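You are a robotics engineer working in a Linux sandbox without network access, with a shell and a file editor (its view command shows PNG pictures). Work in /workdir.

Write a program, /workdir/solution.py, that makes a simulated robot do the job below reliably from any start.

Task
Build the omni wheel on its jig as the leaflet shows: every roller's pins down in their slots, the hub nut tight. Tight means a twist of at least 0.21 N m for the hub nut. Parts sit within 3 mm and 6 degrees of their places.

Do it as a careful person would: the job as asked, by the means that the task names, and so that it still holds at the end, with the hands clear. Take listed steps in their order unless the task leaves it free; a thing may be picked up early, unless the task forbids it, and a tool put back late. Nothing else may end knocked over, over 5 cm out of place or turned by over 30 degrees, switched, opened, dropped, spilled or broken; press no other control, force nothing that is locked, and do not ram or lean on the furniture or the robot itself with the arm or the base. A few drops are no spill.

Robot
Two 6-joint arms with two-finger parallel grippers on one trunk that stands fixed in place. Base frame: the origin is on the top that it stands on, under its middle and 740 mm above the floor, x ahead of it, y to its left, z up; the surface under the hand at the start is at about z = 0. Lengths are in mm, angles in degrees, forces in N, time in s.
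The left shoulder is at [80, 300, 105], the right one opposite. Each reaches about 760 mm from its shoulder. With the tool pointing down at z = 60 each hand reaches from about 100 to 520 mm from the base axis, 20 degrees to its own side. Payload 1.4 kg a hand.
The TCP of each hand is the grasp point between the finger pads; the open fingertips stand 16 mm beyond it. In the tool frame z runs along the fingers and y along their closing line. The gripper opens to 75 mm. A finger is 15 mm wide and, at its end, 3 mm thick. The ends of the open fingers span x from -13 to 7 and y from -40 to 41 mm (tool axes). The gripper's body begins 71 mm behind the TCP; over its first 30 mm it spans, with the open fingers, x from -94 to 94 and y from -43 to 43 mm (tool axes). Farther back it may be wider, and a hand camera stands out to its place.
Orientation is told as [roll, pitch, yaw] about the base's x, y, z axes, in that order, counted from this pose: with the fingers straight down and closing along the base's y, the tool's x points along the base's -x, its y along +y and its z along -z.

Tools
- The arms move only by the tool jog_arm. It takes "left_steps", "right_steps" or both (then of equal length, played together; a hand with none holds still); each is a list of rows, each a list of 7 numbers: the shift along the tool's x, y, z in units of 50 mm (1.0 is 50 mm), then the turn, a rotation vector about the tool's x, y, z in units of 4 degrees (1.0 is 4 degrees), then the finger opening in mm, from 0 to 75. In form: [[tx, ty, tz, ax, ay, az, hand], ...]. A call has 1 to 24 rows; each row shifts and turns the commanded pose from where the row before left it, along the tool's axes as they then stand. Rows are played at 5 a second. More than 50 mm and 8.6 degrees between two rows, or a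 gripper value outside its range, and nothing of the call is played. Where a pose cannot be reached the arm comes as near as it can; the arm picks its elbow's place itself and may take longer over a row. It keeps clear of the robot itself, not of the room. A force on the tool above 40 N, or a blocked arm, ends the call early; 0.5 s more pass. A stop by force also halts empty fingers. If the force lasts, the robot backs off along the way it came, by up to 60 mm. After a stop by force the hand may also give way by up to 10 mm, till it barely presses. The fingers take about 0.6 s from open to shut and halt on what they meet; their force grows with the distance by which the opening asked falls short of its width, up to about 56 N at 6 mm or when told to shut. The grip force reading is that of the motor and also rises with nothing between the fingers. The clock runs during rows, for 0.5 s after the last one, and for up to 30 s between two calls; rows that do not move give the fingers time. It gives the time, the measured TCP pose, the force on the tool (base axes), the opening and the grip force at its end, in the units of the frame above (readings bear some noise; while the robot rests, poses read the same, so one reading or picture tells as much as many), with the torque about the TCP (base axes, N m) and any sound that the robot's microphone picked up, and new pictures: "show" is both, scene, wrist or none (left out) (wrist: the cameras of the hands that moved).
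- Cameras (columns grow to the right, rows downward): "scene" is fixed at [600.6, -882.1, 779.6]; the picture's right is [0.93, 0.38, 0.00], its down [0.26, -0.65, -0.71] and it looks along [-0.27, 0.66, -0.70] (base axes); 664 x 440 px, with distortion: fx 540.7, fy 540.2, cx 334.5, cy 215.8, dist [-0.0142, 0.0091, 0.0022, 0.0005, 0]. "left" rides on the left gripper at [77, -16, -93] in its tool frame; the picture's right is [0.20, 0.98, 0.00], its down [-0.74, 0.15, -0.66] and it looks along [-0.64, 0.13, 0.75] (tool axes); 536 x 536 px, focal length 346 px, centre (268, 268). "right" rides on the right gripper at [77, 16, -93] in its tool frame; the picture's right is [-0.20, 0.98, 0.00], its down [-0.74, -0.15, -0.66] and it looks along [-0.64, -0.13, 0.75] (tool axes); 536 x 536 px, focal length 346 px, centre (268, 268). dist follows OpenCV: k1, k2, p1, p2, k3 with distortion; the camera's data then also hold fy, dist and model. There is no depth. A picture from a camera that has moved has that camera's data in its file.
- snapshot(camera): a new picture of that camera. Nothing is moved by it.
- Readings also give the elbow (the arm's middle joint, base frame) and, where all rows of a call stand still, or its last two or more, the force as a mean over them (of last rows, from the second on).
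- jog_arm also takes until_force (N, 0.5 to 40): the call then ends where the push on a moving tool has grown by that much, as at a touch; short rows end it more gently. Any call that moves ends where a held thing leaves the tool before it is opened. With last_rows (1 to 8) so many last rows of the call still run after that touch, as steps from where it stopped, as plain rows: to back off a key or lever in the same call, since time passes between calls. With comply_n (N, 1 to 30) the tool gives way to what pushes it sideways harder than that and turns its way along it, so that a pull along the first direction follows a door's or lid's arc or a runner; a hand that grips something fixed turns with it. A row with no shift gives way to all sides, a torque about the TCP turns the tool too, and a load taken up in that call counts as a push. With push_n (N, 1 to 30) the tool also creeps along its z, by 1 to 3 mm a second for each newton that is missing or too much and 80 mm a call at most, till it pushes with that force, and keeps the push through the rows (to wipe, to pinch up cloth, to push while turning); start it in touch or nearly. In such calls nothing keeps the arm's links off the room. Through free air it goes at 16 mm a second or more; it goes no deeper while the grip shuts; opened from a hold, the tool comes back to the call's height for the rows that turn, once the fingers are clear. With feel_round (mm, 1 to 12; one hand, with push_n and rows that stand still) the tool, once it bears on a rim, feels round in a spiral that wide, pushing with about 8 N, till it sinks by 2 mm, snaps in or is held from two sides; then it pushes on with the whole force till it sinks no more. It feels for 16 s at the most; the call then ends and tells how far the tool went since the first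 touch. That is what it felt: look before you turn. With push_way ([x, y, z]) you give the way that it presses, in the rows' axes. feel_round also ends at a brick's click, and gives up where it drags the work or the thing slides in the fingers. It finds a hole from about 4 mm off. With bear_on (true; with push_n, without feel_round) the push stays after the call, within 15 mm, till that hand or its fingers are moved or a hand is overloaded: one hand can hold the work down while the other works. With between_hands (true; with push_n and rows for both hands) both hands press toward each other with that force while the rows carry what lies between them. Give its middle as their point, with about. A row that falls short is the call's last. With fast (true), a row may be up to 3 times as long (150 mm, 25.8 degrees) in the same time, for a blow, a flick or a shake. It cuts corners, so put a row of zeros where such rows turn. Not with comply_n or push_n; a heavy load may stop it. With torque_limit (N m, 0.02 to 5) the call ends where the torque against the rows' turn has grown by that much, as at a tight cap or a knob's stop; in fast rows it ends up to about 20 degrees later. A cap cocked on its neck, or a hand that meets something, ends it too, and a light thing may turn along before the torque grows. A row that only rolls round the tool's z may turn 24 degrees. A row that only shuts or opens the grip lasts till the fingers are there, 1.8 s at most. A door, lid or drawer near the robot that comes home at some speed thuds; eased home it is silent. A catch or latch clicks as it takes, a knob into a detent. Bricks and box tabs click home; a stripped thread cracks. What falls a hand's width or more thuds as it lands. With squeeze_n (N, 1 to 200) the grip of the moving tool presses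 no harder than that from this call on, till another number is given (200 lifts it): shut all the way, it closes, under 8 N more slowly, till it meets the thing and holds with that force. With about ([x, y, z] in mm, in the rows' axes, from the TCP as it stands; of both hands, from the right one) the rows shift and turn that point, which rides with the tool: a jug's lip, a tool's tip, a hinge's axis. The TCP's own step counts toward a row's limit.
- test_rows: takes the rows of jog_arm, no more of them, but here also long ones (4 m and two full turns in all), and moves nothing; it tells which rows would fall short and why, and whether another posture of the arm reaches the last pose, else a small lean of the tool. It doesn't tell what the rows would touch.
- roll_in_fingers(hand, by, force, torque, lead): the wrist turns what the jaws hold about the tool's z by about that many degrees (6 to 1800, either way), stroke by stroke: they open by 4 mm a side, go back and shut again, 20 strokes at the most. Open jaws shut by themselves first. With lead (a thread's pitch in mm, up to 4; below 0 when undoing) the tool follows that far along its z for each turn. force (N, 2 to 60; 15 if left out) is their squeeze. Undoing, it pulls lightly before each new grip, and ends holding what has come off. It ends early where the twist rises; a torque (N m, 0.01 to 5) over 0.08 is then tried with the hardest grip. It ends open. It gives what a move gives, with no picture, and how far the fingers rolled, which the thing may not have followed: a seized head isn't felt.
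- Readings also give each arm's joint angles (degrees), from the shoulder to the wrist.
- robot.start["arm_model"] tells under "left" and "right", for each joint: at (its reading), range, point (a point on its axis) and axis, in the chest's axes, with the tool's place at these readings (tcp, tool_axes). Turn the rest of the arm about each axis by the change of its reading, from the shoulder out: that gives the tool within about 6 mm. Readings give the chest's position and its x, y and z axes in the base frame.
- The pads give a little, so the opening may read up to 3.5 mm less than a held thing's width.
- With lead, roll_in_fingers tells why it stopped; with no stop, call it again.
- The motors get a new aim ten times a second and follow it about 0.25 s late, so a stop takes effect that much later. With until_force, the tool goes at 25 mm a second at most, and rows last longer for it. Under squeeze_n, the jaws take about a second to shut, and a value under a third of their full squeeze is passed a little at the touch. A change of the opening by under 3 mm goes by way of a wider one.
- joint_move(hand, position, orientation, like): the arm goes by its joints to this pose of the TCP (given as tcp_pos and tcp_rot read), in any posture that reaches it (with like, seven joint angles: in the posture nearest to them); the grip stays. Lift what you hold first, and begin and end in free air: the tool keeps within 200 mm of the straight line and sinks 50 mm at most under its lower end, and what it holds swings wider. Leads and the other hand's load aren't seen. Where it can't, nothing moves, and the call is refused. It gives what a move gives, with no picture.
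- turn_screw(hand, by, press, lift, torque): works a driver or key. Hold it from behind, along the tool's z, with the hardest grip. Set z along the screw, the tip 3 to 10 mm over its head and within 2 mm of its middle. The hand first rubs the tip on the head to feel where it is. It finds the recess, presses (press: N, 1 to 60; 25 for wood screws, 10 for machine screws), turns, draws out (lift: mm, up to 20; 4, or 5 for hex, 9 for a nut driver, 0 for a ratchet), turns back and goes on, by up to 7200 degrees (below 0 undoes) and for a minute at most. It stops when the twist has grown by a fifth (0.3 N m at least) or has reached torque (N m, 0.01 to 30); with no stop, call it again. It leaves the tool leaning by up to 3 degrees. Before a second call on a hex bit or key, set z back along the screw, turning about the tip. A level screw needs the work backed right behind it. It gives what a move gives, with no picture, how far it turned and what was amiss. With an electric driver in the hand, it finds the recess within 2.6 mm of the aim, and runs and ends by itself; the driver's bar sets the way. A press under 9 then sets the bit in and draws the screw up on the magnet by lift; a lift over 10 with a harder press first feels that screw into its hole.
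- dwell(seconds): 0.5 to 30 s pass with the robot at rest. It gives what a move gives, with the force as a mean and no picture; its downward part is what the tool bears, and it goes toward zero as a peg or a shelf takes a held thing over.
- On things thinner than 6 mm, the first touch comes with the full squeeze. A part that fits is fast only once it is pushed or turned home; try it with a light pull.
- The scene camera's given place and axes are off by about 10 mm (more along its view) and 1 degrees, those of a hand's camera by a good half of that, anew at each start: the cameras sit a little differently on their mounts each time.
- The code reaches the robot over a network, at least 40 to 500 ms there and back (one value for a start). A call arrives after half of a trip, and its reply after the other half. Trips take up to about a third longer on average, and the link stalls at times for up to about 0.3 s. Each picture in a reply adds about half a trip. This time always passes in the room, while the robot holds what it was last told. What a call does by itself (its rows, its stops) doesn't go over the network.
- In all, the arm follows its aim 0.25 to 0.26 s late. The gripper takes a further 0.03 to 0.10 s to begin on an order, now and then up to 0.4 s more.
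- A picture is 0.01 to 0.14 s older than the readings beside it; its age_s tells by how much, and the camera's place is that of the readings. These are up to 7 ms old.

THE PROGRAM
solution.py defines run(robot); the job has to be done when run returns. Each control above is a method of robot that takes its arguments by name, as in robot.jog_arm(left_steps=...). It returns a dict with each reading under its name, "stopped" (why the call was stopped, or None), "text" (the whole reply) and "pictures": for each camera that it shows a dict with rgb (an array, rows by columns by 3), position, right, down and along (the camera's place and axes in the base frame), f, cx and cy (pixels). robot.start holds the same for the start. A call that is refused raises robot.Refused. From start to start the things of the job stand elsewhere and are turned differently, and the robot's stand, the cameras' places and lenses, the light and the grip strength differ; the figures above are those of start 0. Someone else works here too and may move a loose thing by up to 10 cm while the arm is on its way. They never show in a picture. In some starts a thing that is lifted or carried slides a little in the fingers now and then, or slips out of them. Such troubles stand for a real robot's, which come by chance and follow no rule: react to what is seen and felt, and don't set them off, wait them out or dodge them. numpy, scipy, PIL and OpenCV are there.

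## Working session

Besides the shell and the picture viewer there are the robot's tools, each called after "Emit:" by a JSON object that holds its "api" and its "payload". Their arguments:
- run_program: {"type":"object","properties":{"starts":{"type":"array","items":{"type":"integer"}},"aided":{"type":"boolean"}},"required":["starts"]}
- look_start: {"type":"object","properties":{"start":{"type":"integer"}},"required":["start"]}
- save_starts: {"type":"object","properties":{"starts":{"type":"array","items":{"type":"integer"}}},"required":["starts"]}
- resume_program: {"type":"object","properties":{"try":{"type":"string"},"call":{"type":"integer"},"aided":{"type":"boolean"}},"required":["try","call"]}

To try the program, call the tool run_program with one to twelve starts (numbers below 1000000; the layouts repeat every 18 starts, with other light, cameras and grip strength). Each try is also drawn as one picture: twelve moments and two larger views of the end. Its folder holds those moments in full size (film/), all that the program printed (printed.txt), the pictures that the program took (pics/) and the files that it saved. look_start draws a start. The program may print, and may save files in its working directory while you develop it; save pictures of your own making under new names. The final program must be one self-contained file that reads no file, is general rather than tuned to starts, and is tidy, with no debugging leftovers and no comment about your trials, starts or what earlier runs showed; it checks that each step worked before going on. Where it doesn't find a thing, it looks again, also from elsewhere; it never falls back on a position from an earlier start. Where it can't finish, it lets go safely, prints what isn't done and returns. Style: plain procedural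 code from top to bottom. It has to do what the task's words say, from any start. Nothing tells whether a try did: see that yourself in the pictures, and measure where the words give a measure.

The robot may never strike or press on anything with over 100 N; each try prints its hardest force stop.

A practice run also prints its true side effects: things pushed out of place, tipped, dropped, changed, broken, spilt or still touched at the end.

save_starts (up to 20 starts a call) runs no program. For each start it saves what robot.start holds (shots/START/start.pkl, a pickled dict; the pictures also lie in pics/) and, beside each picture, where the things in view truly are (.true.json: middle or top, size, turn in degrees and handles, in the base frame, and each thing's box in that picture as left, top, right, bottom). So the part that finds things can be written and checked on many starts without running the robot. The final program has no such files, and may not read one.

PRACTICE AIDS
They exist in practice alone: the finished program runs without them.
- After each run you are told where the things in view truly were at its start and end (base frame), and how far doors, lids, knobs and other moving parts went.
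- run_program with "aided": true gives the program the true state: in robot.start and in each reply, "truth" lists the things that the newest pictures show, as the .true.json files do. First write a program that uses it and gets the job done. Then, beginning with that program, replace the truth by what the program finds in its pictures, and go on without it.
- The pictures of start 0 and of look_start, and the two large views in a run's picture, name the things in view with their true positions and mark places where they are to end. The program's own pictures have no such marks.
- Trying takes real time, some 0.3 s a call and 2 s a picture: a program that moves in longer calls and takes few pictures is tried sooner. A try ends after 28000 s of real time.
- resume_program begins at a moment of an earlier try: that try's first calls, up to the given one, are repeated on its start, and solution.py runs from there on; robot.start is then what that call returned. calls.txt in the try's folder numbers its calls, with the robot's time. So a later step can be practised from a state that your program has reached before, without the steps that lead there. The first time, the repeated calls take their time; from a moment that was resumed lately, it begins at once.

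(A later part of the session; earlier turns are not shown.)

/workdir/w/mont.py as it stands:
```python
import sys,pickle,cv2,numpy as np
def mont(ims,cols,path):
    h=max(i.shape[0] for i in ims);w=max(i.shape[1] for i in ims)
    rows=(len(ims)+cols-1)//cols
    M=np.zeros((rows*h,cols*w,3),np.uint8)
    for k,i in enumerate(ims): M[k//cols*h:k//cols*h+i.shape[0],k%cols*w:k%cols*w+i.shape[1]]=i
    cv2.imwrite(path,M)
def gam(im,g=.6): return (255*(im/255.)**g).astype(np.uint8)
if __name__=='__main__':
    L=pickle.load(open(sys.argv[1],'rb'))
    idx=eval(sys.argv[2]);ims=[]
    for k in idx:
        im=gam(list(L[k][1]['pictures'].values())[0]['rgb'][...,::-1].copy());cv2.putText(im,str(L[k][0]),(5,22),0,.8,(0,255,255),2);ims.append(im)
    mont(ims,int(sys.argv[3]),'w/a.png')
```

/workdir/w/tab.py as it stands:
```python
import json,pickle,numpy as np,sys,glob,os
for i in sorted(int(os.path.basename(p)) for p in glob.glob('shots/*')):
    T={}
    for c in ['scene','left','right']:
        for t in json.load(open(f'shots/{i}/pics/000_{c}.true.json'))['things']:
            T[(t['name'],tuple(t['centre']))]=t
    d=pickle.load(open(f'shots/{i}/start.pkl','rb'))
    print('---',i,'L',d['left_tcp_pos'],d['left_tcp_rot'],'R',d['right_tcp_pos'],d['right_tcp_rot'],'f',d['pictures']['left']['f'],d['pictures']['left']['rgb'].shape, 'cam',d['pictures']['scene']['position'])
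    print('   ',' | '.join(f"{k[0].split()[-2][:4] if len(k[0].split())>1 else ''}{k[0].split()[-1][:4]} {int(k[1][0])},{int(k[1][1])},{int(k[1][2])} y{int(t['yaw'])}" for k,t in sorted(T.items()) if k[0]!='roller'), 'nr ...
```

```bash
cd /workdir; cat w/kin.py; cat w/xlib.py; cat w/xlib2.py; cat w/fit0.py; python3 w/tab.py
```

```text
import numpy as np
from scipy.spatial.transform import Rotation as Rot
J=[0,1,3,4,5,6]
def rodr(v):
    t=np.linalg.norm(v)
    if t<1e-12: return np.eye(3)
    k=v/t;K=np.array([[0,-k[2],k[1]],[k[2],0,-k[0]],[-k[1],k[0],0]])
    return np.eye(3)+np.sin(t)*K+(1-np.cos(t))*K@K
def mkarm(start,h):
    m=start['arm_model'][h]; c=np.array(start['chest position'])
    ax=np.array(m['axis'])[J]; ax/=np.linalg.norm(ax,axis=1)[:,None]
    U,_,Vt=np.linalg.svd(np.array(m['tool_axes']).T)
    return dict(at=np.array(m['at'])[J],rng=np.array(m['range'])[J],pt=np.array(m['point'])[J]+c,ax=ax,tcp=np.array(m['tcp'])+c,R=U@Vt)
def fk(A,q,full=False):
    R=np.eye(3);t=np.zeros(3);P=[];X=[]
    for i in range(6):
        P.append(R@A['pt'][i]+t);X.append(R@A['ax'][i])
        Ri=rodr(A['ax'][i]*np.radians(q[i]-A['at'][i]))
        t=t+R@(A['pt'][i]-Ri@A['pt'][i]);R=R@Ri
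    if full: return R@A['tcp']+t,R@A['R'],np.array(P),np.array(X)
    return R@A['tcp']+t,R@A['R']
def ik(A,p,R,q0=None,it=40):
    q=np.array(A['at'] if q0 is None else q0,float)
    for _ in range(it):
        pp,RR,P,X=fk(A,q,True)
        e=np.r_[p-pp,200*Rot.from_matrix(R@RR.T).as_rotvec()]
        if np.linalg.norm(e)<.05: break
        Jm=np.vstack([np.cross(X,pp-P).T,200*X.T])
        dq=np.degrees(np.linalg.solve(Jm.T@Jm+20*np.eye(6),Jm.T@e))
        q+=dq*min(1,25/np.abs(dq).max())
        q[2]=max(q[2],0)
    return q,np.linalg.norm(e),np.minimum(q-A['rng'][:,0],A['rng'][:,1]-q)
import numpy as np, pickle, time
from scipy.spatial.transform import Rotation as Rot
R0=np.diag([-1.,1,-1])
def rpy2R(r): return Rot.from_euler('xyz',r,degrees=True).as_matrix()@R0
def R2rpy(R): return Rot.from_matrix(R@R0).as_euler('xyz',degrees=True)
LOG=[]
def keep(tag,r):
    LOG.append((tag,r))
    return r
def dump(): pickle.dump(LOG,open('log.pkl','wb'))
def brief(r,h):
    return f"t={r['time']} p={r[h+'_tcp_pos']} r={r[h+'_tcp_rot']} F={r[h+'_wrist_force']} o={r[h+'_opening']} q={r[h+'_joint angles']} stop={r['stopped']}"
CMD={}
def rows_to(p0,Ra,p1,Rb,grip,step=30,ang=6):
    rv=Rot.from_matrix(Ra.T@Rb).as_rotvec()
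    n=int(max(1,np.ceil(np.linalg.norm(p1-p0)/step),np.ceil(np.degrees(np.linalg.norm(rv))/ang)))
    rows=[];R=Ra
    for i in range(n):
        rows.append(list(R.T@(p1-p0)/n/50)+list(np.degrees(rv)/n/4)+[grip])
        R=R@Rot.from_rotvec(rv/n).as_matrix()
    return [[float(x) for x in r] for r in rows]
def goto(robot,h,p,R,grip=75,step=30,ang=6,**kw):
    p=np.array(p,float)
    rows=rows_to(*CMD[h],p,R,grip,step,ang)
    for i in range(0,len(rows),24):
        r=robot.jog_arm(**{h+'_steps':rows[i:i+24]},**kw)
    CMD[h]=(p,R)
    return r
def init(robot):
    for h in ('left','right'):
        CMD[h]=(np.array(robot.start[h+'_tcp_pos']),rpy2R(robot.start[h+'_tcp_rot']))
CAMP={'left':np.array([77,-16,-93.]),'right':np.array([77,16,-93.])}
CAMA={'left':np.array([-.64,.13,.75]),'right':np.array([-.64,-.13,.75])}
def viewpose(h,target,rpy,dist,up=0.0):
    R=rpy2R(rpy)
    a=CAMA[h]+up*np.array([.74,0,.66]); a/=np.linalg.norm(a)
    return np.array(target)-R@(CAMP[h]+a*dist),R
BASE={'left':np.array([60,300.]),'right':np.array([60,-300.])}
def oriented(h,xy,tilt,roll,side=0):
    d=np.array(xy[:2])-BASE[h]; az=np.degrees(np.arctan2(d[1],d[0]))
    return rpy2R([side,-tilt,az])@Rot.from_euler('z',-roll,degrees=True).as_matrix()
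def viewpose2(h,target,tilt,roll,dist,up=.35,side=0):
    R=oriented(h,target,tilt,roll,side)
    a=CAMA[h]+up*np.array([.74,0,.66]); a/=np.linalg.norm(a)
    for _ in range(3):
        p=np.array(target)-R@(CAMP[h]+a*dist)
        R=oriented(h,p,tilt,roll,side)
    return np.array(target)-R@(CAMP[h]+a*dist),R
ARM={}
def T(R,p):
    M=np.eye(4);M[:3,:3]=R;M[:3,3]=p;return M
def note(r):
    for h in ARM:
        a=ARM[h];a['read']=T(rpy2R(r[h+'_tcp_rot']),r[h+'_tcp_pos']);a['q']=np.array(r[h+'_joint angles'])[J];a['open']=r[h+'_opening'];a['F']=np.array(r[h+'_wrist_force'])
def init(robot):
    for h in ('left','right'): ARM[h]=mkarm(robot.start,h)
    note(robot.start)
    for a in ARM.values(): a['cmd']=a['read'].copy();a['grip']=75
def play(robot,h,poses,grip=None,step=40,ang=8,**kw):
    a=ARM[h];rows=[];c=a['cmd']
    if grip is not None: a['grip']=grip
    for P in poses:
        rows+=rows_to(c[:3,3],c[:3,:3],P[:3,3],P[:3,:3],a['grip'],step,ang);c=P
    a['cmd']=c.copy()
    for i in range(0,len(rows),24):
        r=robot.jog_arm(**{h+'_steps':rows[i:i+24]},**kw);note(r)
        odd=[k+': '+str(r[k]) for k in r if 'reach' in k]
        if r['stopped'] or odd:
            print('  !!',r['stopped'],odd);a['cmd']=a['read'].copy();break
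    return r
def jpath(h,qs):
    a=ARM[h];q=ik(a,a['cmd'][:3,3],a['cmd'][:3,:3],a['q'])[0];out=[]
    for q1 in qs:
        p0,Ra=fk(a,q);p1,Rb=fk(a,q1)
        n=int(np.ceil(max(np.linalg.norm(p1-p0)/35,np.abs(q1-q).max()/6,np.degrees(Rot.from_matrix(Ra.T@Rb).magnitude())/7,1)))
        for k in range(1,n+1):
            p,R=fk(a,q+(q1-q)*k/n);out.append(T(R,p))
        q=q1
    return out
def solve(h,P):
    q,e,m=ik(ARM[h],P[:3,3],P[:3,:3],[ARM[h]['q'][0],25,75,60,90,0])
    assert e<.5 and m.min()>0,(q,e,m)
    return q
def lifted(h,q,z=175):
    a=ARM[h];q=q.copy()
    while fk(a,q)[0][2]<z:
        p,R=fk(a,q);d=p[:2]-BASE[h];d/=np.linalg.norm(d)
        for t in range(0,60,2):
            q2,e,m=ik(a,p+[0,0,20],rodr(np.radians(t)*np.array([d[1],-d[0],0]))@R,q)
            if e<.5 and m.min()>1 and q2[2]>15: break
        q=q2
    return q
def travel(robot,h,P,grip=None,z=175):
    a=ARM[h];q1=solve(h,P);q0=solve(h,a['cmd'])
    return play(robot,h,jpath(h,[lifted(h,q0,z),lifted(h,q1,z),q1]),grip)
def snap(robot,h,tag):
    r=robot.snapshot(camera=h);r['arms']={k:{n:np.copy(ARM[k][n]) for n in ('read','cmd','q','open','F')} for k in ARM};return keep(tag,r)
def VP(*a):
    p,R=viewpose2(*a);return T(R,p)
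import sys;sys.path.insert(0,'w')
import numpy as np,cv2,pickle
from scipy.optimize import least_squares
from scipy.ndimage import map_coordinates
from kin import *
from mont import *
def rz(d):
    c,s=np.cos(np.radians(d)),np.sin(np.radians(d));return np.array([[c,-s,0],[s,c,0],[0,0,1.]])
def T(R,p):
    M=np.eye(4);M[:3,:3]=R;M[:3,3]=p;return M
def camT(pic):
    U,_,V=np.linalg.svd(np.array([pic['right'],pic['down'],pic['along']]).T);return T(U@V,pic['position'])
def star(P,pockets,turn=0):
    """roller gaps at turn+72k; returns polygon"""
    Rr,a,pl,pw,b,Ro,sw,rc=[P[k] for k in 'Rr a pl pw b Ro sw rc'.split()]
    u=np.array([np.cos(np.radians(36)),np.sin(np.radians(36))]);n=np.array([u[1],-u[0]])
    h=[np.array([rc,0]),u*np.sqrt(rc*rc-sw*sw)+n*sw]
    s=(b-sw*n[0])/u[0]; h.append(u*s+n*sw); h.append([b,a])
    if pockets: h+=[[Rr-pw/2,a],[Rr-pw/2,a+pl],[Rr+pw/2,a+pl],[Rr+pw/2,a]]
    a0=np.arcsin(a/Ro)
    for t in np.linspace(a0,np.radians(36),3)[:-1]: h.append([Ro*np.cos(t),Ro*np.sin(t)])
    h=np.array(h,float);M=2*np.outer(u,u)-np.eye(2)
    one=np.vstack([h,[u*Ro],(h@M.T)[:0:-1]])
    return np.vstack([one@rz(turn+72*k)[:2,:2].T for k in range(5)])
def circ(r,n=24): return r*np.c_[np.cos(np.arange(n)*2*np.pi/n),np.sin(np.arange(n)*2*np.pi/n)]
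def hubm(P):
    return [(star(P,0),P['z0'],P['z1'],'b'),(star(P,1),P['z1'],P['z2'],'tv'),(circ(P['rs']),P['z2'],P['z3'],'s'),(circ(P['rt']),P['z3'],115,'s')]
def midm(P):
    return [(star(P,0,36),0,P['m1'],'btv'),(star(P,0),P['m1'],P['m2'],'b'),(star(P,1),P['m2'],P['m3'],'tv'),(circ(P['mb']),P['m3'],P['m4'],'ts'),(circ(P['mh']),P['m4'],P['m4'],'t')]
def covm(P):
    return [(star(P,0),0,P['c1'],'btv'),(circ(P['cb']),P['c1'],P['c4'],'ts'),(circ(P['ch']),P['c4'],P['c4'],'t')]
def segs(M,cam):
    A=[];B=[]
    for poly,z0,z1,f in M:
        q=np.roll(poly,-1,0)
        keep=np.ones(len(poly),bool) if len(poly)==24 else (np.maximum(np.hypot(*poly.T),np.hypot(*q.T))>20)
        for c,z in (('b',z0),('t',z1)):
            if c in f: A+=[np.c_[poly,np.full(len(poly),z)][keep]];B+=[np.c_[q,np.full(len(poly),z)][keep]]
        if 's' in f:
            r=np.hypot(*poly[0]);d=np.hypot(*cam[:2]);t=np.arctan2(cam[1],cam[0]);w=np.arccos(min(r/d,1))
            for s in (-1,1):
                x=r*np.array([np.cos(t+s*w),np.sin(t+s*w)]);A.append([[*x,z0]]);B.append([[*x,z1]])
    return np.vstack(A),np.vstack(B)
def visible(M,X,cam):
    vis=np.ones(len(X),bool);D=cam-X
    for poly,z0,z1,f in M:
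        if z1<=z0: continue
        m=np.zeros((1400,1400),np.uint8);cv2.fillPoly(m,[np.int32(poly*10+700.5)],1);m=cv2.erode(m,np.ones((3,3),np.uint8))
        for z in np.linspace(z0+.1,z1-.1,int((z1-z0)*2)+2):
            t=(z-X[:,2])/D[:,2];p=np.clip(np.int32((X[:,:2]+t[:,None]*D[:,:2])*10+700.5),0,1399)
            vis&=~((t>0.002)&(m[p[:,1],p[:,0]]>0))
    return vis
F=345.6;C0=267.5
def proj(Tc,X,f=F):
    Y=X@Tc[:3,:3].T+Tc[:3,3];return Y[:,:2]/Y[:,2:]*f+C0
def samples(M,Tc):
    cam=np.linalg.inv(Tc)[:3,3];A,B=segs(M,cam);L=np.linalg.norm(proj(Tc,A)-proj(Tc,B),axis=1)
    I=[];S=[]
    for i,l in enumerate(L):
        n=int(l/3+.5)
        for k in range(n): I.append(i);S.append((k+1)/(n+1))
    I=np.array(I);S=np.array(S);X=A[I]+(B-A)[I]*S[:,None];v=visible(M,X,cam)
    return I[v],S[v]
def measure(img,u,n,rng,mask):
    t=np.arange(-rng-1,rng+1.01,.5);tg=np.c_[-n[:,1],n[:,0]]
    pr=0
    for o in (-1,0,1):
        p=(u+o*tg)[:,None]+n[:,None]*t[None,:,None]
        pr=pr+cv2.remap(img,p[...,0].astype('f'),p[...,1].astype('f'),cv2.INTER_CUBIC,borderMode=cv2.BORDER_REPLICATE)/3
    g=np.linalg.norm(pr[:,2:]-pr[:,:-2],axis=2);t=t[1:-1]
    pk=(g[:,1:-1]>=g[:,2:])&(g[:,1:-1]>g[:,:-2])
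    k=np.argmax(pk*np.sqrt(g[:,1:-1])*np.exp(-(t[1:-1]/rng)**2),1)+1;r=np.arange(len(u))
    a,b,c=g[r,k-1],g[r,k],g[r,k+1];d=t[k]+.25*(a-c)/np.minimum(a-2*b+c,-1e-6)
    ui=np.int32(np.clip(u,0,535));ok=(b>6)&pk[r,k-1]&(u.min(1)>3)&(u.max(1)<532)&mask[ui[:,1],ui[:,0]]
    return d,ok
def dT(x): return T(rodr(x[3:]/100),x[:3])
def prep(pic): return cv2.GaussianBlur((255*(pic['rgb']/255.)**.7).astype('f'),(0,0),.6)
MASK=np.ones((536,536),np.uint8)
cv2.fillPoly(MASK,[np.int32([[0,425],[158,235],[182,250],[193,440],[415,470],[360,200],[375,197],[536,305],[536,536],[0,536]])],0);MASK=MASK>0
def coarse(pic,M,Tc,yaws=(0,),W=40):
    img=prep(pic);gx=cv2.Sobel(img,-1,1,0)/8;gy=cv2.Sobel(img,-1,0,1)/8
    O=[np.pad(cv2.GaussianBlur(np.minimum(np.linalg.norm(gx*np.cos(a)+gy*np.sin(a),axis=2),15)*MASK,(0,0),1.5),W+1) for a in np.arange(8)*np.pi/8]
    O=np.array(O);O-=O.mean(0);best=(-9,)
    for y in yaws:
      for sc in (.94,1,1.06):
        Ty=Tc@T(rz(y),0);Ty[:3,3]+=(sc-1)*(Ty@[0,0,30,1])[:3]
        I,S=samples(M,Ty);A,B=segs(M,np.linalg.inv(Ty)[:3,3]);a,b=proj(Ty,A[I]),proj(Ty,B[I]);u=np.int32(a+(b-a)*S[:,None]+.5)
        o=np.int32(np.round((np.arctan2(*(b-a).T[::-1])+np.pi/2)/np.pi*8))%8;s=0
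        for (x,yy),k in zip(u,o):
            if 0<=x<536 and 0<=yy<536: s=s+O[k,yy+1:yy+2*W+2,x+1:x+2*W+2]
        s=s/len(u);j=np.unravel_index(s.argmax(),s.shape)
        if s.max()>best[0]:
            c=(Ty@[0,0,30,1])[:3];c2=c+np.array([j[1]-W,j[0]-W,0])*c[2]/F;v=np.cross(c/np.linalg.norm(c),c2/np.linalg.norm(c2))
            best=(s.max(),T(rodr(v),0)@Ty)
    return best[1]
def joint(views,P,free,rngs,freef=False):
    """views: list of [pic,modelfn,Tc]"""
    imgs=[prep(v[0]) for v in views];f=F
    for rng in rngs:
        D=[]
        for (pic,fn,Tc),img in zip(views,imgs):
            M=fn(P);I,S=samples(M,Tc);cam=np.linalg.inv(Tc)[:3,3];A,B=segs(M,cam);a,b=proj(Tc,A[I],f),proj(Tc,B[I],f)
            u=proj(Tc,A[I]+(B-A)[I]*S[:,None],f);t=(b-a)/np.linalg.norm(b-a,axis=1)[:,None];n=np.c_[-t[:,1],t[:,0]]
            d,ok=measure(img,u,n,rng,MASK);D.append((I[ok],S[ok],(u+n*d[:,None])[ok],n[ok],cam))
        def res(x,split=False):
            Q=dict(P);Q.update({k:P[k]+v for k,v in zip(free,x)});r=[];Ms={}
            for j,((pic,fn,Tc),(I,S,u,n,cam)) in enumerate(zip(views,D)):
                if fn not in Ms: Ms[fn]=fn(Q)
                A,B=segs(Ms[fn],cam);o=len(free)+6*j
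                r.append(((proj(Tc@dT(x[o:o+6]),A[I]+(B-A)[I]*S[:,None],f+(x[-1] if freef else 0))-u)*n).sum(1))
            return r if split else np.concatenate(r)
        x=least_squares(res,np.zeros(len(free)+6*len(views)+1),loss='cauchy',f_scale=max(.3,rng/6),max_nfev=12).x
        rr=res(x,True)
        P.update({k:P[k]+v for k,v in zip(free,x)});f+=x[-1] if freef else 0
        for j,v in enumerate(views): v[2]=v[2]@dT(x[len(free)+6*j:][:6])
    print('med res',[round(float(np.median(np.abs(r))),2) for r in rr],'f',f)
def draw(pic,M,Tc,x0=100,y0=0,w=280,h=260,s=3):
    im=cv2.resize(gam(pic['rgb'][y0:y0+h,x0:x0+w,::-1].copy()),None,fx=s,fy=s,interpolation=cv2.INTER_CUBIC)
    I,S=samples(M,Tc);A,B=segs(M,np.linalg.inv(Tc)[:3,3])
    for p in proj(Tc,A[I]+(B-A)[I]*S[:,None]): cv2.circle(im,tuple(np.int32((p-[x0,y0]+.5)*s)),1,(0,0,255),-1)
    return im
P0=dict(Rr=49,a=17,pl=6,pw=6.5,b=40,Ro=58.6,sw=4,rc=16,z0=42,z1=50,z2=55,rs=6,z3=96,rt=4,m1=8,m2=16,m3=21,mb=11,m4=32,mh=6.3,c1=8,cb=14,c4=20,ch=6)
--- 0 L [304.3, 295.7, 128.2] [-0.5, 0.4, 0.0] R [396.5, -295.3, 124.4] [0.4, 1.1, 0.0] f 345.6 (536, 536, 3) cam [ 600.6 -882.1  779.6]
    coveplat 575,-194,10 y-48 | hubnut 614,-293,8 y165 | spokplat 311,-1,16 y127 | rollhold 246,-195,9 y-47 | rollhold 541,-376,9 y-32 | wheehub 416,-147,72 y-45 nroll 10 {(30.0, 30.0, 15.0), (115.0, 117.0, 88.0), (118.0, 117.0, 32.0), (224.0, 52.0, 18.0), (115.0, 117.0, 20.0), (22.0, 22.0, 44.0)}
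--- 1 L [395.9, 295.4, 125.0] [-0.4, 0.5, 0.2] R [392.9, -295.5, 127.8] [0.4, 1.6, 0.0] f 345.6 (536, 536, 3) cam [ -432.8 -1096.   1388.7]
    coveplat 449,-333,10 y-2 | hubnut 414,-501,8 y-162 | leaf 621,-227,133 y-90 | spokplat 366,158,16 y132 | rollhold 293,-416,9 y-86 | wheehub 340,-199,72 y-90 nroll 10 {(420.0, 193.0, 265.0), (30.0, 30.0, 15.0), (115.0, 117.0, 88.0), (118.0, 117.0, 32.0), (224.0, 52.0, 18.0), (115.0, 117.0, 20.0), (22.0, 22.0, 44.0)}
--- 2 L [397.4, 294.8, 110.1] [-0.5, 0.4, -0.1] R [295.7, -244.2, 127.6] [0.1, 1.0, 0.1] f 345.6 (536, 536, 3) cam [  73.9  463.8 1415.5]
    coveplat 315,1,10 y-1 | hubnut 345,-170,8 y57 | spokplat 606,301,16 y-8 | rollhold 177,121,9 y-165 | rollhold 471,423,9 y-156 | wheehub 383,185,72 y-135 nroll 10 {(30.0, 30.0, 15.0), (115.0, 117.0, 88.0), (118.0, 117.0, 32.0), (224.0, 52.0, 18.0), (115.0, 117.0, 20.0), (22.0, 22.0, 44.0)}
--- 3 L [397.2, 295.4, 109.6] [-0.3, 0.4, 0.0] R [303.9, -296.1, 126.9] [0.5, 0.7, 0.3] f 345.6 (536, 536, 3) cam [-220.   198.9  940.2]
    coveplat 299,-38,10 y24 | hubnut 77,-89,8 y-26 | spokplat 674,277,16 y-129 | rollhold 165,96,9 y-133 | rollhold 346,272,9 y-145 | wheehub 383,114,72 y-135 nroll 10 
--- 4 L [397.5, 294.8, 117.9] [-0.5, 0.3, 0.1] R [304.8, -296.0, 126.7] [0.4, 0.6, 0.0] f 345.6 (536, 536, 3) cam [  29.    95.2 1029.7]
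    coveplat 385,-28,10 y135 | hubnut 162,-191,8 y-25 | leaf 541,-153,133 y-131 | spokplat 533,236,16 y-132 | rollhold 418,330,9 y-121 | wheehub 383,114,72 y-135 nroll 10 
--- 5 L [392.3, 295.2, 122.2] [-0.5, 1.4, 0.0] R [387.4, -221.0, 124.6] [0.3, 0.9, 0.1] f 345.6 (536, 536, 3) cam [ 337.5  359.6 1017.8]
    coveplat 202,-130,10 y166 | hubnut 65,81,8 y48 | leaf 355,-348,133 y-173 | spokplat 729,2,16 y104 | rollhold 514,136,9 y174 | wheehub 401,-40,72 y180 nroll 10 
--- 6 L [298.6, 242.8, 125.7] [-0.5, 0.1, -0.2] R [393.3, -295.5, 127.8] [0.5, 1.4, 0.1] f 345.6 (536, 536, 3) cam [ 256.7 -441.8 1064.1]
    coveplat 553,-262,10 y21 | hubnut 458,-501,8 y125 | spokplat 291,9,16 y-48 | rollhold 173,-68,9 y-38 | rollhold 376,-359,9 y-36 | wheehub 381,-183,72 y-45 nroll 10 
--- 7 L [396.1, 295.5, 137.8] [-0.5, 0.6, 0.0] R [306.9, -295.8, 179.6] [0.7, -28.9, -0.1] f 345.6 (536, 536, 3) cam [  -1.8   42.7 1037. ]
    coveplat 280,-105,10 y-159 | hubnut 6,-103,8 y21 | leaf 526,-152,133 y-134 | spokplat 549,195,16 y-116 | rollhold 353,283,9 y-138 | wheehub 383,114,72 y-135 nroll 10 
--- 8 L [297.9, 242.8, 122.6] [-0.6, 0.2, -0.1] R [398.3, -295.4, 128.7] [0.4, -0.2, 0.1] f 345.6 (536, 536, 3) cam [ -62.1 -460.9 1405.6]
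    coveplat 527,-196,10 y144 | hubnut 344,-316,8 y124 | spokplat 288,-33,16 y55 | rollhold 141,-140,9 y-75 | rollhold 518,-362,9 y-40 | wheehub 381,-183,72 y-45 nroll 10 
--- 9 L [297.3, 243.7, 128.1] [-0.3, 0.4, 0.0] R [393.9, -295.4, 125.2] [0.4, 1.5, 0.0] f 345.6 (536, 536, 3) cam [-759.   341.7  609.4]
    coveplat 485,-267,10 y-45 | hubnut 568,-393,8 y131 | spokplat 224,-14,16 y70 | rollhold 104,-151,9 y-36 | rollhold 393,-379,9 y-35 | wheehub 345,-147,72 y-45 nroll 10 
--- 10 L [398.4, 295.5, 113.3] [-0.4, 0.0, 0.0] R [298.1, -243.1, 127.0] [0.4, 0.6, -0.1] f 345.6 (536, 536, 3) cam [ 383.3  477.  1007. ]
    coveplat 312,-81,10 y-72 | hubnut 185,-212,8 y151 | leaf 569,-120,133 y-139 | spokplat 553,268,16 y-124 | rollhold 344,293,9 y-161 | wheehub 383,114,72 y-135 nroll 10 
--- 11 L [304.5, 296.4, 133.6] [-0.2, 0.3, 0.1] R [398.0, -295.7, 127.0] [0.5, 0.1, 0.9] f 345.6 (536, 536, 3) cam [ 241.9 -479.1 1387.5]
    coveplat 549,-252,10 y-8 | hubnut 500,-62,8 y-52 | spokplat 317,79,16 y-59 | rollhold 154,-25,9 y-44 | rollhold 430,-338,9 y-44 | wheehub 381,-112,72 y-45 nroll 10 
--- 12 L [305.4, 296.0, 127.5] [-0.4, 0.0, -0.1] R [396.0, -296.0, 129.3] [0.3, 1.0, -0.1] f 345.6 (536, 536, 3) cam [  272.3 -1356.9  1494.3]
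    coveplat 642,-339,10 y173 | hubnut 519,-172,8 y-35 | spokplat 302,20,16 y-59 | rollhold 183,-170,9 y-82 | rollhold 416,-351,9 y-54 | wheehub 416,-147,72 y-45 nroll 10 
--- 13 L [303.9, 295.6, 138.9] [-0.4, 0.5, 0.1] R [186.2, -529.9, 124.0] [-0.3, 0.5, 0.0] f 345.6 (536, 536, 3) cam [  21.9 -342.1 1076.1]
    coveplat 616,-197,10 y-47 | hubnut 461,-373,8 y43 | leaf 602,100,133 y-42 | spokplat 370,41,16 y-19 | rollhold 225,-42,9 y-50 | rollhold 570,-346,9 y-46 nroll 10 
--- 14 L [305.2, 297.1, 136.7] [-0.2, -28.5, 0.3] R [160.6, -540.2, 123.8] [-0.3, 0.5, -0.1] f 345.6 (536, 536, 3) cam [ 165.7 -451.5 1080. ]
    coveplat 566,-294,10 y-54 | hubnut 212,-404,8 y154 | spokplat 257,-5,16 y-32 | rollhold 154,-127,9 y-38 | rollhold 456,-380,9 y-40 | wheehub 345,-218,72 y-45 nroll 10 
--- 15 L [387.1, 221.5, 121.8] [-0.2, 0.4, 0.0] R [396.7, -295.2, 124.3] [0.4, 1.0, -0.1] f 345.6 (536, 536, 3) cam [ 632.3 -234.4 1061.1]
    coveplat 481,142,10 y95 | hubnut 742,240,8 y-52 | leaf 400,355,133 y-3 | spokplat 232,141,16 y35 | rollhold 284,-101,9 y-22 | wheehub 399,40,72 y0 nroll 10 
--- 16 L [304.3, 296.1, 127.9] [-0.4, 0.3, 0.1] R [396.8, -295.7, 124.3] [0.3, 1.0, -0.2] f 345.6 (536, 536, 3) cam [ 108.9 -446.6 1461.6]
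    coveplat 565,-299,10 y-46 | hubnut 777,-272,8 y-158 | spokplat 341,-1,16 y-60 | rollhold 206,-180,9 y-12 | rollhold 397,-378,9 y-61 | wheehub 416,-147,72 y-45 nroll 10 
--- 17 L [396.7, 295.8, 130.9] [-0.4, 0.4, 0.1] R [297.8, -243.0, 128.1] [0.5, 0.5, 0.1] f 345.6 (536, 536, 3) cam [ -62.8  379.1 1403.4]
    coveplat 259,-18,10 y148 | hubnut 179,-171,8 y-97 | spokplat 528,313,16 y59 | rollhold 148,163,9 y-153 | rollhold 404,433,9 y-165 | wheehub 383,185,72 y-135 nroll 10 
--- 18 L [304.1, 296.0, 128.2] [-0.5, 0.4, 0.0] R [396.3, -295.5, 124.4] [0.4, 1.1, 0.0] f 345.6 (536, 536, 3) cam [  386.  -1157.9  1050.8]
    coveplat 575,-194,10 y-48 | hubnut 614,-293,8 y165 | spokplat 311,-1,16 y127 | rollhold 246,-195,9 y-47 | rollhold 541,-376,9 y-32 | wheehub 416,-147,72 y-45 nroll 10 
--- 19 L [396.1, 295.5, 125.0] [-0.4, 0.5, 0.2] R [393.1, -295.3, 127.9] [0.4, 1.5, 0.0] f 345.6 (536, 536, 3) cam [-227.6 -945.7 1054.7]
    coveplat 449,-333,10 y-2 | hubnut 414,-501,8 y-162 | leaf 621,-227,133 y-90 | spokplat 366,158,16 y132 | rollhold 293,-416,9 y-86 | wheehub 340,-199,72 y-90 nroll 10 
--- 20 L [397.0, 295.0, 110.1] [-0.5, 0.4, -0.1] R [295.4, -244.3, 127.8] [0.1, 1.0, 0.1] f 345.6 (536, 536, 3) cam [  53.7  512.  1400.7]
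    coveplat 315,1,10 y-1 | hubnut 345,-170,8 y57 | spokplat 606,301,16 y-8 | rollhold 177,121,9 y-165 | rollhold 471,423,9 y-156 | wheehub 383,185,72 y-135 nroll 10 
--- 21 L [397.3, 295.4, 109.8] [-0.3, 0.4, 0.0] R [304.0, -295.9, 127.2] [0.5, 0.7, 0.3] f 345.6 (536, 536, 3) cam [-542.1  -78.6 1091. ]
    coveplat 299,-38,10 y24 | hubnut 77,-89,8 y-26 | leaf 636,-58,133 y-140 | spokplat 674,277,16 y-129 | rollhold 165,96,9 y-133 | rollhold 346,272,9 y-145 | wheehub 383,114,72 y-135 nroll 9 
--- 22 L [397.9, 295.0, 118.1] [-0.5, 0.3, 0.1] R [304.2, -295.7, 126.9] [0.4, 0.6, 0.0] f 345.6 (536, 536, 3) cam [ 230.4  612.5 1319.5]
    coveplat 385,-28,10 y135 | hubnut 162,-191,8 y-25 | leaf 541,-153,133 y-131 | spokplat 533,236,16 y-132 | rollhold 418,330,9 y-121 | wheehub 383,114,72 y-135 nroll 10 
--- 23 L [392.5, 295.1, 122.5] [-0.5, 1.4, 0.0] R [387.5, -220.8, 124.7] [0.3, 0.9, 0.1] f 345.6 (536, 536, 3) cam [ 469.5  216.5 1059.1]
    coveplat 202,-130,10 y166 | hubnut 65,81,8 y48 | leaf 355,-348,133 y-173 | spokplat 729,2,16 y104 | rollhold 514,136,9 y174 | wheehub 401,-40,72 y180 nroll 10 
--- 24 L [298.8, 242.6, 125.9] [-0.5, 0.1, -0.2] R [393.5, -295.4, 128.1] [0.4, 1.4, 0.1] f 345.6 (536, 536, 3) cam [ 392.6 -513.8 1038.9]
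    coveplat 553,-262,10 y21 | hubnut 458,-501,8 y125 | spokplat 291,9,16 y-48 | rollhold 173,-68,9 y-38 | rollhold 376,-359,9 y-36 | wheehub 381,-183,72 y-45 nroll 10 
--- 25 L [395.9, 295.4, 137.8] [-0.5, 0.6, 0.0] R [307.1, -295.7, 179.8] [0.7, -28.9, -0.1] f 345.6 (536, 536, 3) cam [ -48.2   57.8 1022. ]
    coveplat 280,-105,10 y-159 | hubnut 6,-103,8 y21 | leaf 526,-152,133 y-134 | spokplat 549,195,16 y-116 | rollhold 353,283,9 y-138 | wheehub 383,114,72 y-135 nroll 10 
--- 26 L [297.9, 243.1, 122.3] [-0.6, 0.3, -0.1] R [398.4, -295.4, 128.4] [0.4, -0.1, 0.1] f 345.6 (536, 536, 3) cam [  36.4 -504.4 1422.5]
    coveplat 527,-196,10 y144 | hubnut 344,-316,8 y124 | spokplat 288,-33,16 y55 | rollhold 141,-140,9 y-75 | rollhold 518,-362,9 y-40 | wheehub 381,-183,72 y-45 nroll 10 
--- 27 L [297.4, 243.7, 128.2] [-0.3, 0.4, 0.0] R [393.9, -295.5, 125.3] [0.4, 1.5, 0.0] f 345.6 (536, 536, 3) cam [ 138.9 -318.  1097.2]
    coveplat 485,-267,10 y-45 | hubnut 568,-393,8 y131 | spokplat 224,-14,16 y70 | rollhold 104,-151,9 y-36 | rollhold 393,-379,9 y-35 | wheehub 345,-147,72 y-45 nroll 10 
--- 28 L [398.0, 295.5, 113.3] [-0.4, 0.1, 0.0] R [297.8, -243.2, 126.9] [0.4, 0.6, -0.1] f 345.6 (536, 536, 3) cam [ 239.3  538.7 1364.3]
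    coveplat 312,-81,10 y-72 | hubnut 185,-212,8 y151 | leaf 569,-120,133 y-139 | spokplat 553,268,16 y-124 | rollhold 344,293,9 y-161 | wheehub 383,114,72 y-135 nroll 10 
--- 29 L [304.5, 296.3, 133.4] [-0.2, 0.3, 0.1] R [398.0, -295.6, 126.7] [0.5, 0.1, 1.0] f 345.6 (536, 536, 3) cam [ 280.8 -582.5 1355.3]
    coveplat 549,-252,10 y-8 | hubnut 500,-62,8 y-52 | spokplat 317,79,16 y-59 | rollhold 154,-25,9 y-44 | rollhold 430,-338,9 y-44 | wheehub 381,-112,72 y-45 nroll 10 
--- 30 L [305.8, 295.7, 127.5] [-0.4, 0.0, -0.1] R [395.6, -296.1, 129.3] [0.3, 1.0, -0.1] f 345.6 (536, 536, 3) cam [ 505.7 -838.   932.4]
    coveplat 642,-339,10 y173 | hubnut 519,-172,8 y-35 | spokplat 302,20,16 y-59 | rollhold 183,-170,9 y-82 | rollhold 416,-351,9 y-54 | wheehub 416,-147,72 y-45 nroll 10 
--- 31 L [303.9, 295.6, 138.8] [-0.4, 0.5, 0.1] R [397.7, -296.2, 124.5] [0.3, 0.7, -0.2] f 345.6 (536, 536, 3) cam [ 191.7 -426.2 1415.1]
    coveplat 616,-197,10 y-47 | hubnut 461,-373,8 y43 | spokplat 370,41,16 y-19 | rollhold 225,-42,9 y-50 | rollhold 570,-346,9 y-46 | wheehub 416,-147,72 y-45 nroll 10 
--- 32 L [305.3, 297.2, 136.3] [-0.2, -28.4, 0.2] R [160.4, -540.3, 124.1] [-0.3, 0.5, -0.1] f 345.6 (536, 536, 3) cam [  94.2 -382.6 1083.6]
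    coveplat 566,-294,10 y-54 | hubnut 212,-404,8 y154 | spokplat 257,-5,16 y-32 | rollhold 154,-127,9 y-38 | rollhold 456,-380,9 y-40 | wheehub 345,-218,72 y-45 nroll 10 
--- 33 L [297.3, 243.8, 130.8] [-0.3, 0.4, 0.0] R [396.9, -295.4, 124.2] [0.4, 0.9, -0.1] f 345.6 (536, 536, 3) cam [ 630.7 -345.4 1031.4]
    coveplat 481,142,10 y95 | hubnut 742,240,8 y-52 | leaf 400,355,133 y-3 | spokplat 232,141,16 y35 | rollhold 284,-101,9 y-22 | wheehub 399,40,72 y0 nroll 10 
--- 34 L [304.3, 296.1, 127.8] [-0.4, 0.3, 0.1] R [396.7, -295.9, 124.5] [0.3, 1.0, -0.2] f 345.6 (536, 536, 3) cam [ 451.8 -925.9  816.7]
    coveplat 565,-299,10 y-46 | hubnut 777,-272,8 y-158 | spokplat 341,-1,16 y-60 | rollhold 206,-180,9 y-12 | rollhold 397,-378,9 y-61 | wheehub 416,-147,72 y-45 nroll 10 
--- 35 L [396.5, 295.8, 131.0] [-0.4, 0.4, 0.1] R [297.5, -242.9, 128.0] [0.5, 0.5, 0.1] f 345.6 (536, 536, 3) cam [ -42.8  335.9 1413.7]
    coveplat 259,-18,10 y148 | hubnut 179,-171,8 y-97 | spokplat 528,313,16 y59 | rollhold 148,163,9 y-153 | rollhold 404,433,9 y-165 | wheehub 383,185,72 y-135 nroll 10 
```

View /workdir/start0/pics/000_scene.png

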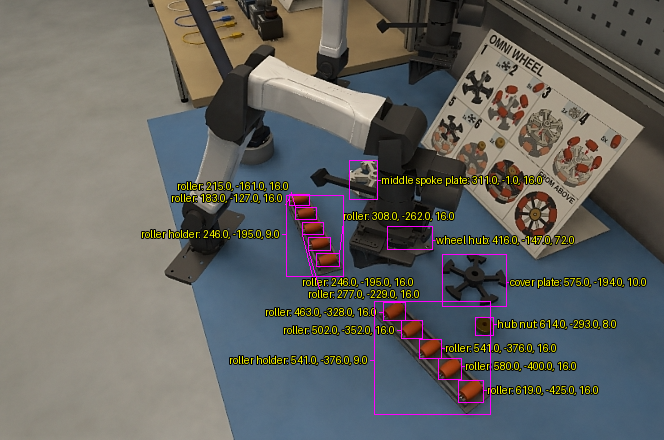

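```bash
cd /workdir; cat w/mont.py; cat w/zoom.py; cat w/t7.py; cat w/t8.py; python3 w/mont.py runs/003_start0/log.pkl "[0,3,8,12,15,17]" 3
```

```text
import sys,pickle,cv2,numpy as np
def mont(ims,cols,path):
    h=max(i.shape[0] for i in ims);w=max(i.shape[1] for i in ims)
    rows=(len(ims)+cols-1)//cols
    M=np.zeros((rows*h,cols*w,3),np.uint8)
    for k,i in enumerate(ims): M[k//cols*h:k//cols*h+i.shape[0],k%cols*w:k%cols*w+i.shape[1]]=i
    cv2.imwrite(path,M)
def gam(im,g=.6): return (255*(im/255.)**g).astype(np.uint8)
if __name__=='__main__':
    L=pickle.load(open(sys.argv[1],'rb'))
    idx=eval(sys.argv[2]);ims=[]
    for k in idx:
        im=gam(list(L[k][1]['pictures'].values())[0]['rgb'][...,::-1].copy());cv2.putText(im,str(L[k][0]),(5,22),0,.8,(0,255,255),2);ims.append(im)
    mont(ims,int(sys.argv[3]),'w/a.png')
import sys,pickle,cv2,numpy as np
sys.path.insert(0,'w')
from mont import *
def crop(im,x0,y0,w,h,s,g=.55,grid=True):
    c=cv2.resize(gam(im[y0:y0+h,x0:x0+w,::-1].copy(),g),None,fx=s,fy=s,interpolation=cv2.INTER_CUBIC)
    if grid:
        for x in range((x0+19)//20*20,x0+w,20): cv2.line(c,(int((x-x0+.5)*s),0),(int((x-x0+.5)*s),6),(0,255,255),1);cv2.putText(c,str(x),(int((x-x0)*s)-8,18),0,.4,(0,255,255),1)
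        for y in range((y0+19)//20*20,y0+h,20): cv2.line(c,(0,int((y-y0+.5)*s)),(6,int((y-y0+.5)*s)),(0,255,255),1);cv2.putText(c,str(y),(8,int((y-y0)*s)+6),0,.4,(0,255,255),1)
    return c
if __name__=='__main__':
    L=pickle.load(open(sys.argv[1],'rb'));ims=[]
    for k,x0,y0,w,h,s in eval(sys.argv[2]):
        ims.append(crop(list(L[k][1]['pictures'].values())[0]['rgb'],x0,y0,w,h,s))
    mont(ims,int(sys.argv[3]),'w/a.png')
from fit0 import *
L=pickle.load(open('runs/005_start0/log.pkl','rb'))
al=np.array([-.6430,-.1331,.7542]);ri=np.array([-.2028,.9792,0]);U,_,Vt=np.linalg.svd(np.array([ri,np.cross(al,ri),al]).T)
X0=T(U@Vt,[77.5,16.1,-93.5]);Xi=np.linalg.inv(X0);print(X0.round(4))
def tri(obs):
    r=least_squares(lambda X:np.concatenate([proj(Xi,np.array([[X[0],s*(X[1]+o/2),X[2]]]))[0]-u for s,o,u in obs]),[0,0,0.]);print(r.x.round(1),np.abs(r.fun).max().round(1));return r.x

VA=[tri([(-1,75,(164,241)),(-1,35,(214,231))]),tri([(-1,75,(157,242)),(-1,35,(207,231)),(-1,0,(255,222))]),tri([(-1,75,(127,291)),(-1,35,(180,283)),(-1,0,(237,274))]),
tri([(-1,75,(25,402)),(-1,35,(100,387)),(-1,0,(166,378))]),tri([(-1,75,(175,262)),(-1,35,(222,252))]),tri([(-1,75,(189,449)),(-1,35,(239,442))])]
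VB=[tri([(1,75,(362,204)),(1,35,(306,213))]),tri([(1,75,(371,202)),(1,35,(314,212)),(1,0,(263,222))]),tri([(1,35,(340,257)),(1,75,(402,243)),(1,0,(279,268))]),
tri([(1,35,(463,373)),(1,0,(368,384))]),tri([(1,75,(364,235)),(1,35,(311,243))]),tri([(1,75,(417,475)),(1,35,(358,480))])]
V=np.array([VA,VB])
SEG=[(1,2),(2,3),(0,4),(4,5),(0,1)]
views=[]
for k in range(5): views.append([prep(L[k][1]['pictures']['right']),float(L[k][1]['arms']['right']['open']),0])
G=[np.zeros(6)]
for s in range(1,36):
    st=pickle.load(open(f'shots/{s}/start.pkl','rb'))
    for h in ('right','left'):
        im=prep(st['pictures'][h]);views.append([np.ascontiguousarray(im[:,::-1]) if h=='left' else im,st[h+'_opening'],len(G)]);G.append(np.zeros(6))
G=np.array(G)
def pts(V,o):
    A=[];B=[];S=[]
    for s in (-1,1):
        W=(V[(s+1)//2]+[0,o/2,0])*[1,s,1]
        for j,(a,b) in enumerate(SEG):
            if o<20 and j in(2,3): continue
            n=[14,24,6,30,2][j]
            for t in np.linspace(.12,.88,n) if n>2 else (.4,.6): A.append(W[a]);B.append(W[b]);S.append(t)
    A,B,S=map(np.array,(A,B,S));return A+(B-A)*S[:,None],A,B
def cam(g): return np.linalg.inv(T(X0[:3,:3]@rodr(np.radians(g[3:])),X0[:3,3]+g[:3]))
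ALL=np.ones((536,536),bool)
def meas(v,g,rng):
    X,A,B=pts(V,v[1]);C=cam(g);t=proj(C,B)-proj(C,A);t/=np.linalg.norm(t,axis=1)[:,None];n=np.c_[-t[:,1],t[:,0]];u=proj(C,X)
    d,ok=measure(v[0],u,n,rng,ALL);return u+n*d[:,None],n,ok
def rs(V,g,v,m): return ((proj(cam(g),pts(V,v[1])[0])-m[0])*m[1]).sum(1)[m[2]]
rg=np.random.default_rng(0)
for v in views[5:]:
    gx=cv2.Sobel(v[0],-1,1,0)/8;gy=cv2.Sobel(v[0],-1,0,1)/8;E=cv2.GaussianBlur(np.minimum(np.sqrt((gx**2+gy**2).sum(2)),14),(0,0),2)
    X=pts(V,v[1])[0];best=-1
    for g in np.c_[rg.normal(0,4.5,(5000,3)),np.zeros((5000,3))]:
        u=np.int32(np.clip(proj(cam(g),X)+.5,0,535));s=E[u[:,1],u[:,0]].mean()
        if s>best: best=s;G[v[2]]=g

from scipy.sparse import lil_matrix
Vinit=V.copy()
for it,rng in enumerate((8,6,4,3,2,2,2)):
    M=[meas(v,G[v[2]],rng) for v in views]
    def f(x):
        Vn=V+x[:36].reshape(2,6,3);Gn=G+x[36:].reshape(-1,6);P={o:pts(Vn,o)[0] for o in set(v[1] for v in views)}
        r=[((proj(cam(Gn[v[2]]),P[v[1]])-m[0])*m[1]).sum(1)[m[2]] for v,m in zip(views,M)]
        fs=max(.4,rng/5);r=np.concatenate(r);r=np.sign(r)*fs*np.sqrt(np.log1p((r/fs)**2))
        return np.r_[r,(Gn/[3.5,3.5,3.5,.4,.4,.4]).ravel()*.6,(Vn-Vinit).ravel()/15]
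    x=np.zeros(36+G.size);own=np.concatenate([np.full(m[2].sum(),v[2]) for v,m in zip(views,M)]+[np.repeat(np.arange(len(G)),6),np.full(36,-1)])
    for k in range(8):
        r=f(x);Jm=np.zeros((len(r),len(x)))
        for i in range(36): d=np.zeros_like(x);d[i]=1e-3;Jm[:,i]=(f(x+d)-r)/1e-3
        for i in range(6):
            d=np.zeros_like(x);d[36+i::6]=1e-3;c=(f(x+d)-r)/1e-3;w=np.where(own>=0)[0];Jm[w,36+6*own[w]+i]=c[w]
        dx=-np.linalg.solve(Jm.T@Jm+1e-3*np.eye(len(x)),Jm.T@r);st_=1
        while st_>.01 and (f(x+st_*dx)**2).sum()>(r**2).sum(): st_/=2
        x+=st_*dx
    V=V+x[:36].reshape(2,6,3);G=G+x[36:].reshape(-1,6)
    print(it,G[1:].mean(0).round(2),G[1:].std(0).round(2),G[0].round(2))
print(V.round(2).tolist());print(np.round([np.mean(np.abs(rs(V,G[v[2]],v,m))<.6) for v,m in zip(views,M)],2));print(np.abs(G).max(0))
pickle.dump((V,G),open('w/fing.pkl','wb'))
o=[]
for i in (0,2,6):
    v=views[i];im=cv2.resize(np.uint8(v[0][180:480,20:520,::-1]),None,fx=1.3,fy=1.3)
    for p in proj(cam(G[v[2]]),pts(V,v[1])[0]): cv2.circle(im,tuple(np.int32((p-[20,180]+.5)*1.3)),1,(0,0,255),-1)
    o.append(im)
mont(o,3,'w/a.png')
from fit0 import *
from xlib import rpy2R
import re,ast
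V,P=pickle.load(open('w/allfit.pkl','rb'));_,G=pickle.load(open('w/fing.pkl','rb'))
al=np.array([-.6430,-.1331,.7542]);ri=np.array([-.2028,.9792,0]);U,_,Vt=np.linalg.svd(np.array([ri,np.cross(al,ri),al]).T)
X=T(U@Vt@rodr(np.radians(G[0,3:])),np.array([77.5,16.1,-93.5])+G[0,:3]-[.8,1.8,0])
st=pickle.load(open('shots/0/start.pkl','rb'));A=mkarm(st,'right')
obs=[]
for k,l in enumerate(open('runs/003_start0/printed.txt').read().split('t=')[1:]):
    m=re.match(r'\S+ p=(\[.*?\]) r=(\[.*?\]).*q=(\[.*?\])',l)
    if m and len(obs)<13:
        p,r,q=map(ast.literal_eval,m.groups());qq=ik(A,np.array(p),rpy2R(r),np.array(q)[J])[0];obs.append(qq)
Ws=[T(rz(-45),[416,-147,0])]*8+[T(rz(91),[311,-1,0])]*4+[T(rz(-84),[575,-194,0])]
idx=[0,1,2,3,4,5,6,7,8,9,10,12]
def grav(q):
    p,R,Pp,Ax=fk(A,q,True);cs=[(1,(Pp[1]+Pp[2])/2,1.5),(2,(Pp[2]+Pp[3])/2,1.),(3,Pp[4],.5),(4,Pp[5],.4),(5,Pp[5]+R[:,2]*50,.7)]
    return np.array([sum(np.cross(c-Pp[j],[0,0,-9.8*m])@Ax[j] for l,c,m in cs if l>=j) for j in range(6)])/1000
print(grav(obs[0]))
def res(x,mode):
    r=[]
    for i in idx:
        q=obs[i]+x[:6]+(x[6:12]*grav(obs[i]) if mode>0 else 0);p,R=fk(A,q);o=0 if i<8 else 1 if i<12 else 2
        W=Ws[i]@T(rz(x[12+3*o]),[x[13+3*o],x[14+3*o],0]);Xc=X@T(rodr(np.radians(x[21:24])),x[24:27])
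        E=np.linalg.inv(W)@T(R,p)@Xc@V[i][2];c=np.array([0,0,50 if i<8 else 15,1])
        r.append(np.r_[(E@c-c)[:3],np.degrees(Rot.from_matrix(E[:3,:3]).as_rotvec())*3])
    return np.array(r)
print('raw',res(np.zeros(27),0).round(1))
for mode in (0,1):
    x=least_squares(lambda x:np.r_[res(x,mode).ravel()/.5,x[:6]/2,x[6:12]/1,x[12:21]/.7,x[21:24]/.4,x[24:]/.7],np.zeros(27)).x
    print(x.round(2));print(res(x,mode).round(1))
# roller
L=pickle.load(open('runs/005_start0/log.pkl','rb'))
def rpts(eye,hl,re):
    k=(11-re)/hl**2;x=np.linspace(-hl+1,hl-1,20);r=11-k*x*x;dr=-2*k*x;rho=np.hypot(*eye[1:]);tc=np.arctan2(eye[2],eye[1]);w=np.arccos((r+dr*(eye[0]-x))/rho)
    Pn=[np.c_[x,r*np.cos(tc+s*w),r*np.sin(tc+s*w)] for s in(-1,1)]
    for s in (-1,1):
        t=np.linspace(-1.1,1.1,12)+tc+(np.pi if s*eye[0]>hl else 0);Pn.append(np.c_[np.full(12,s*hl),re*np.cos(t),re*np.sin(t)])
    return Pn
for k,c,yaw in ((8,[463,-328,16],58),(9,[463,-328,16],58),(10,[308,-262,16],43)):
    pic=L[k][1]['pictures']['right'];im=pic['rgb'].astype('f');og=cv2.GaussianBlur(im[...,0]-im[...,2],(0,0),.6)[...,None].repeat(3,2)
    Tc=np.linalg.inv(L[k][1]['arms']['right']['read']@X)@T(rz(yaw),c)
    n,lab,stt,cen=cv2.connectedComponentsWithStats(np.uint8(og[...,0]>40));u=proj(Tc,np.zeros((1,3)))[0];j=np.argmin(np.linalg.norm(cen[1:]-u,axis=1)+1e3*(stt[1:,4]<500))+1
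    Tc[:2,3]+=(cen[j]-u)*Tc[2,3]/F;sh=np.array([16.5,8.6])
    for rng in (6,4,2,2):
        eye=np.linalg.inv(Tc)[:3,3];uu=[proj(Tc,p) for p in rpts(eye,*sh)];t=np.vstack([np.gradient(a,axis=0) for a in uu]);t/=np.linalg.norm(t,axis=1)[:,None];nn=np.c_[-t[:,1],t[:,0]];uu=np.vstack(uu)
        d,ok=measure(og,uu,nn,rng,MASK);uu+=nn*d[:,None]
        x=least_squares(lambda x:np.r_[((proj(Tc@dT(x[:6]),np.vstack(rpts(eye,*(sh+x[6:]))))-uu)*nn).sum(1)[ok],x[3]*10,x[4]/5],np.zeros(8),loss='soft_l1',f_scale=.3)
        Tc=Tc@dT(x.x[:6]);sh+=x.x[6:]
    print(sh,np.abs(x.fun).mean(),(L[k][1]['arms']['right']['read']@X@Tc)[:3,[0,3]].T.round(2))
```

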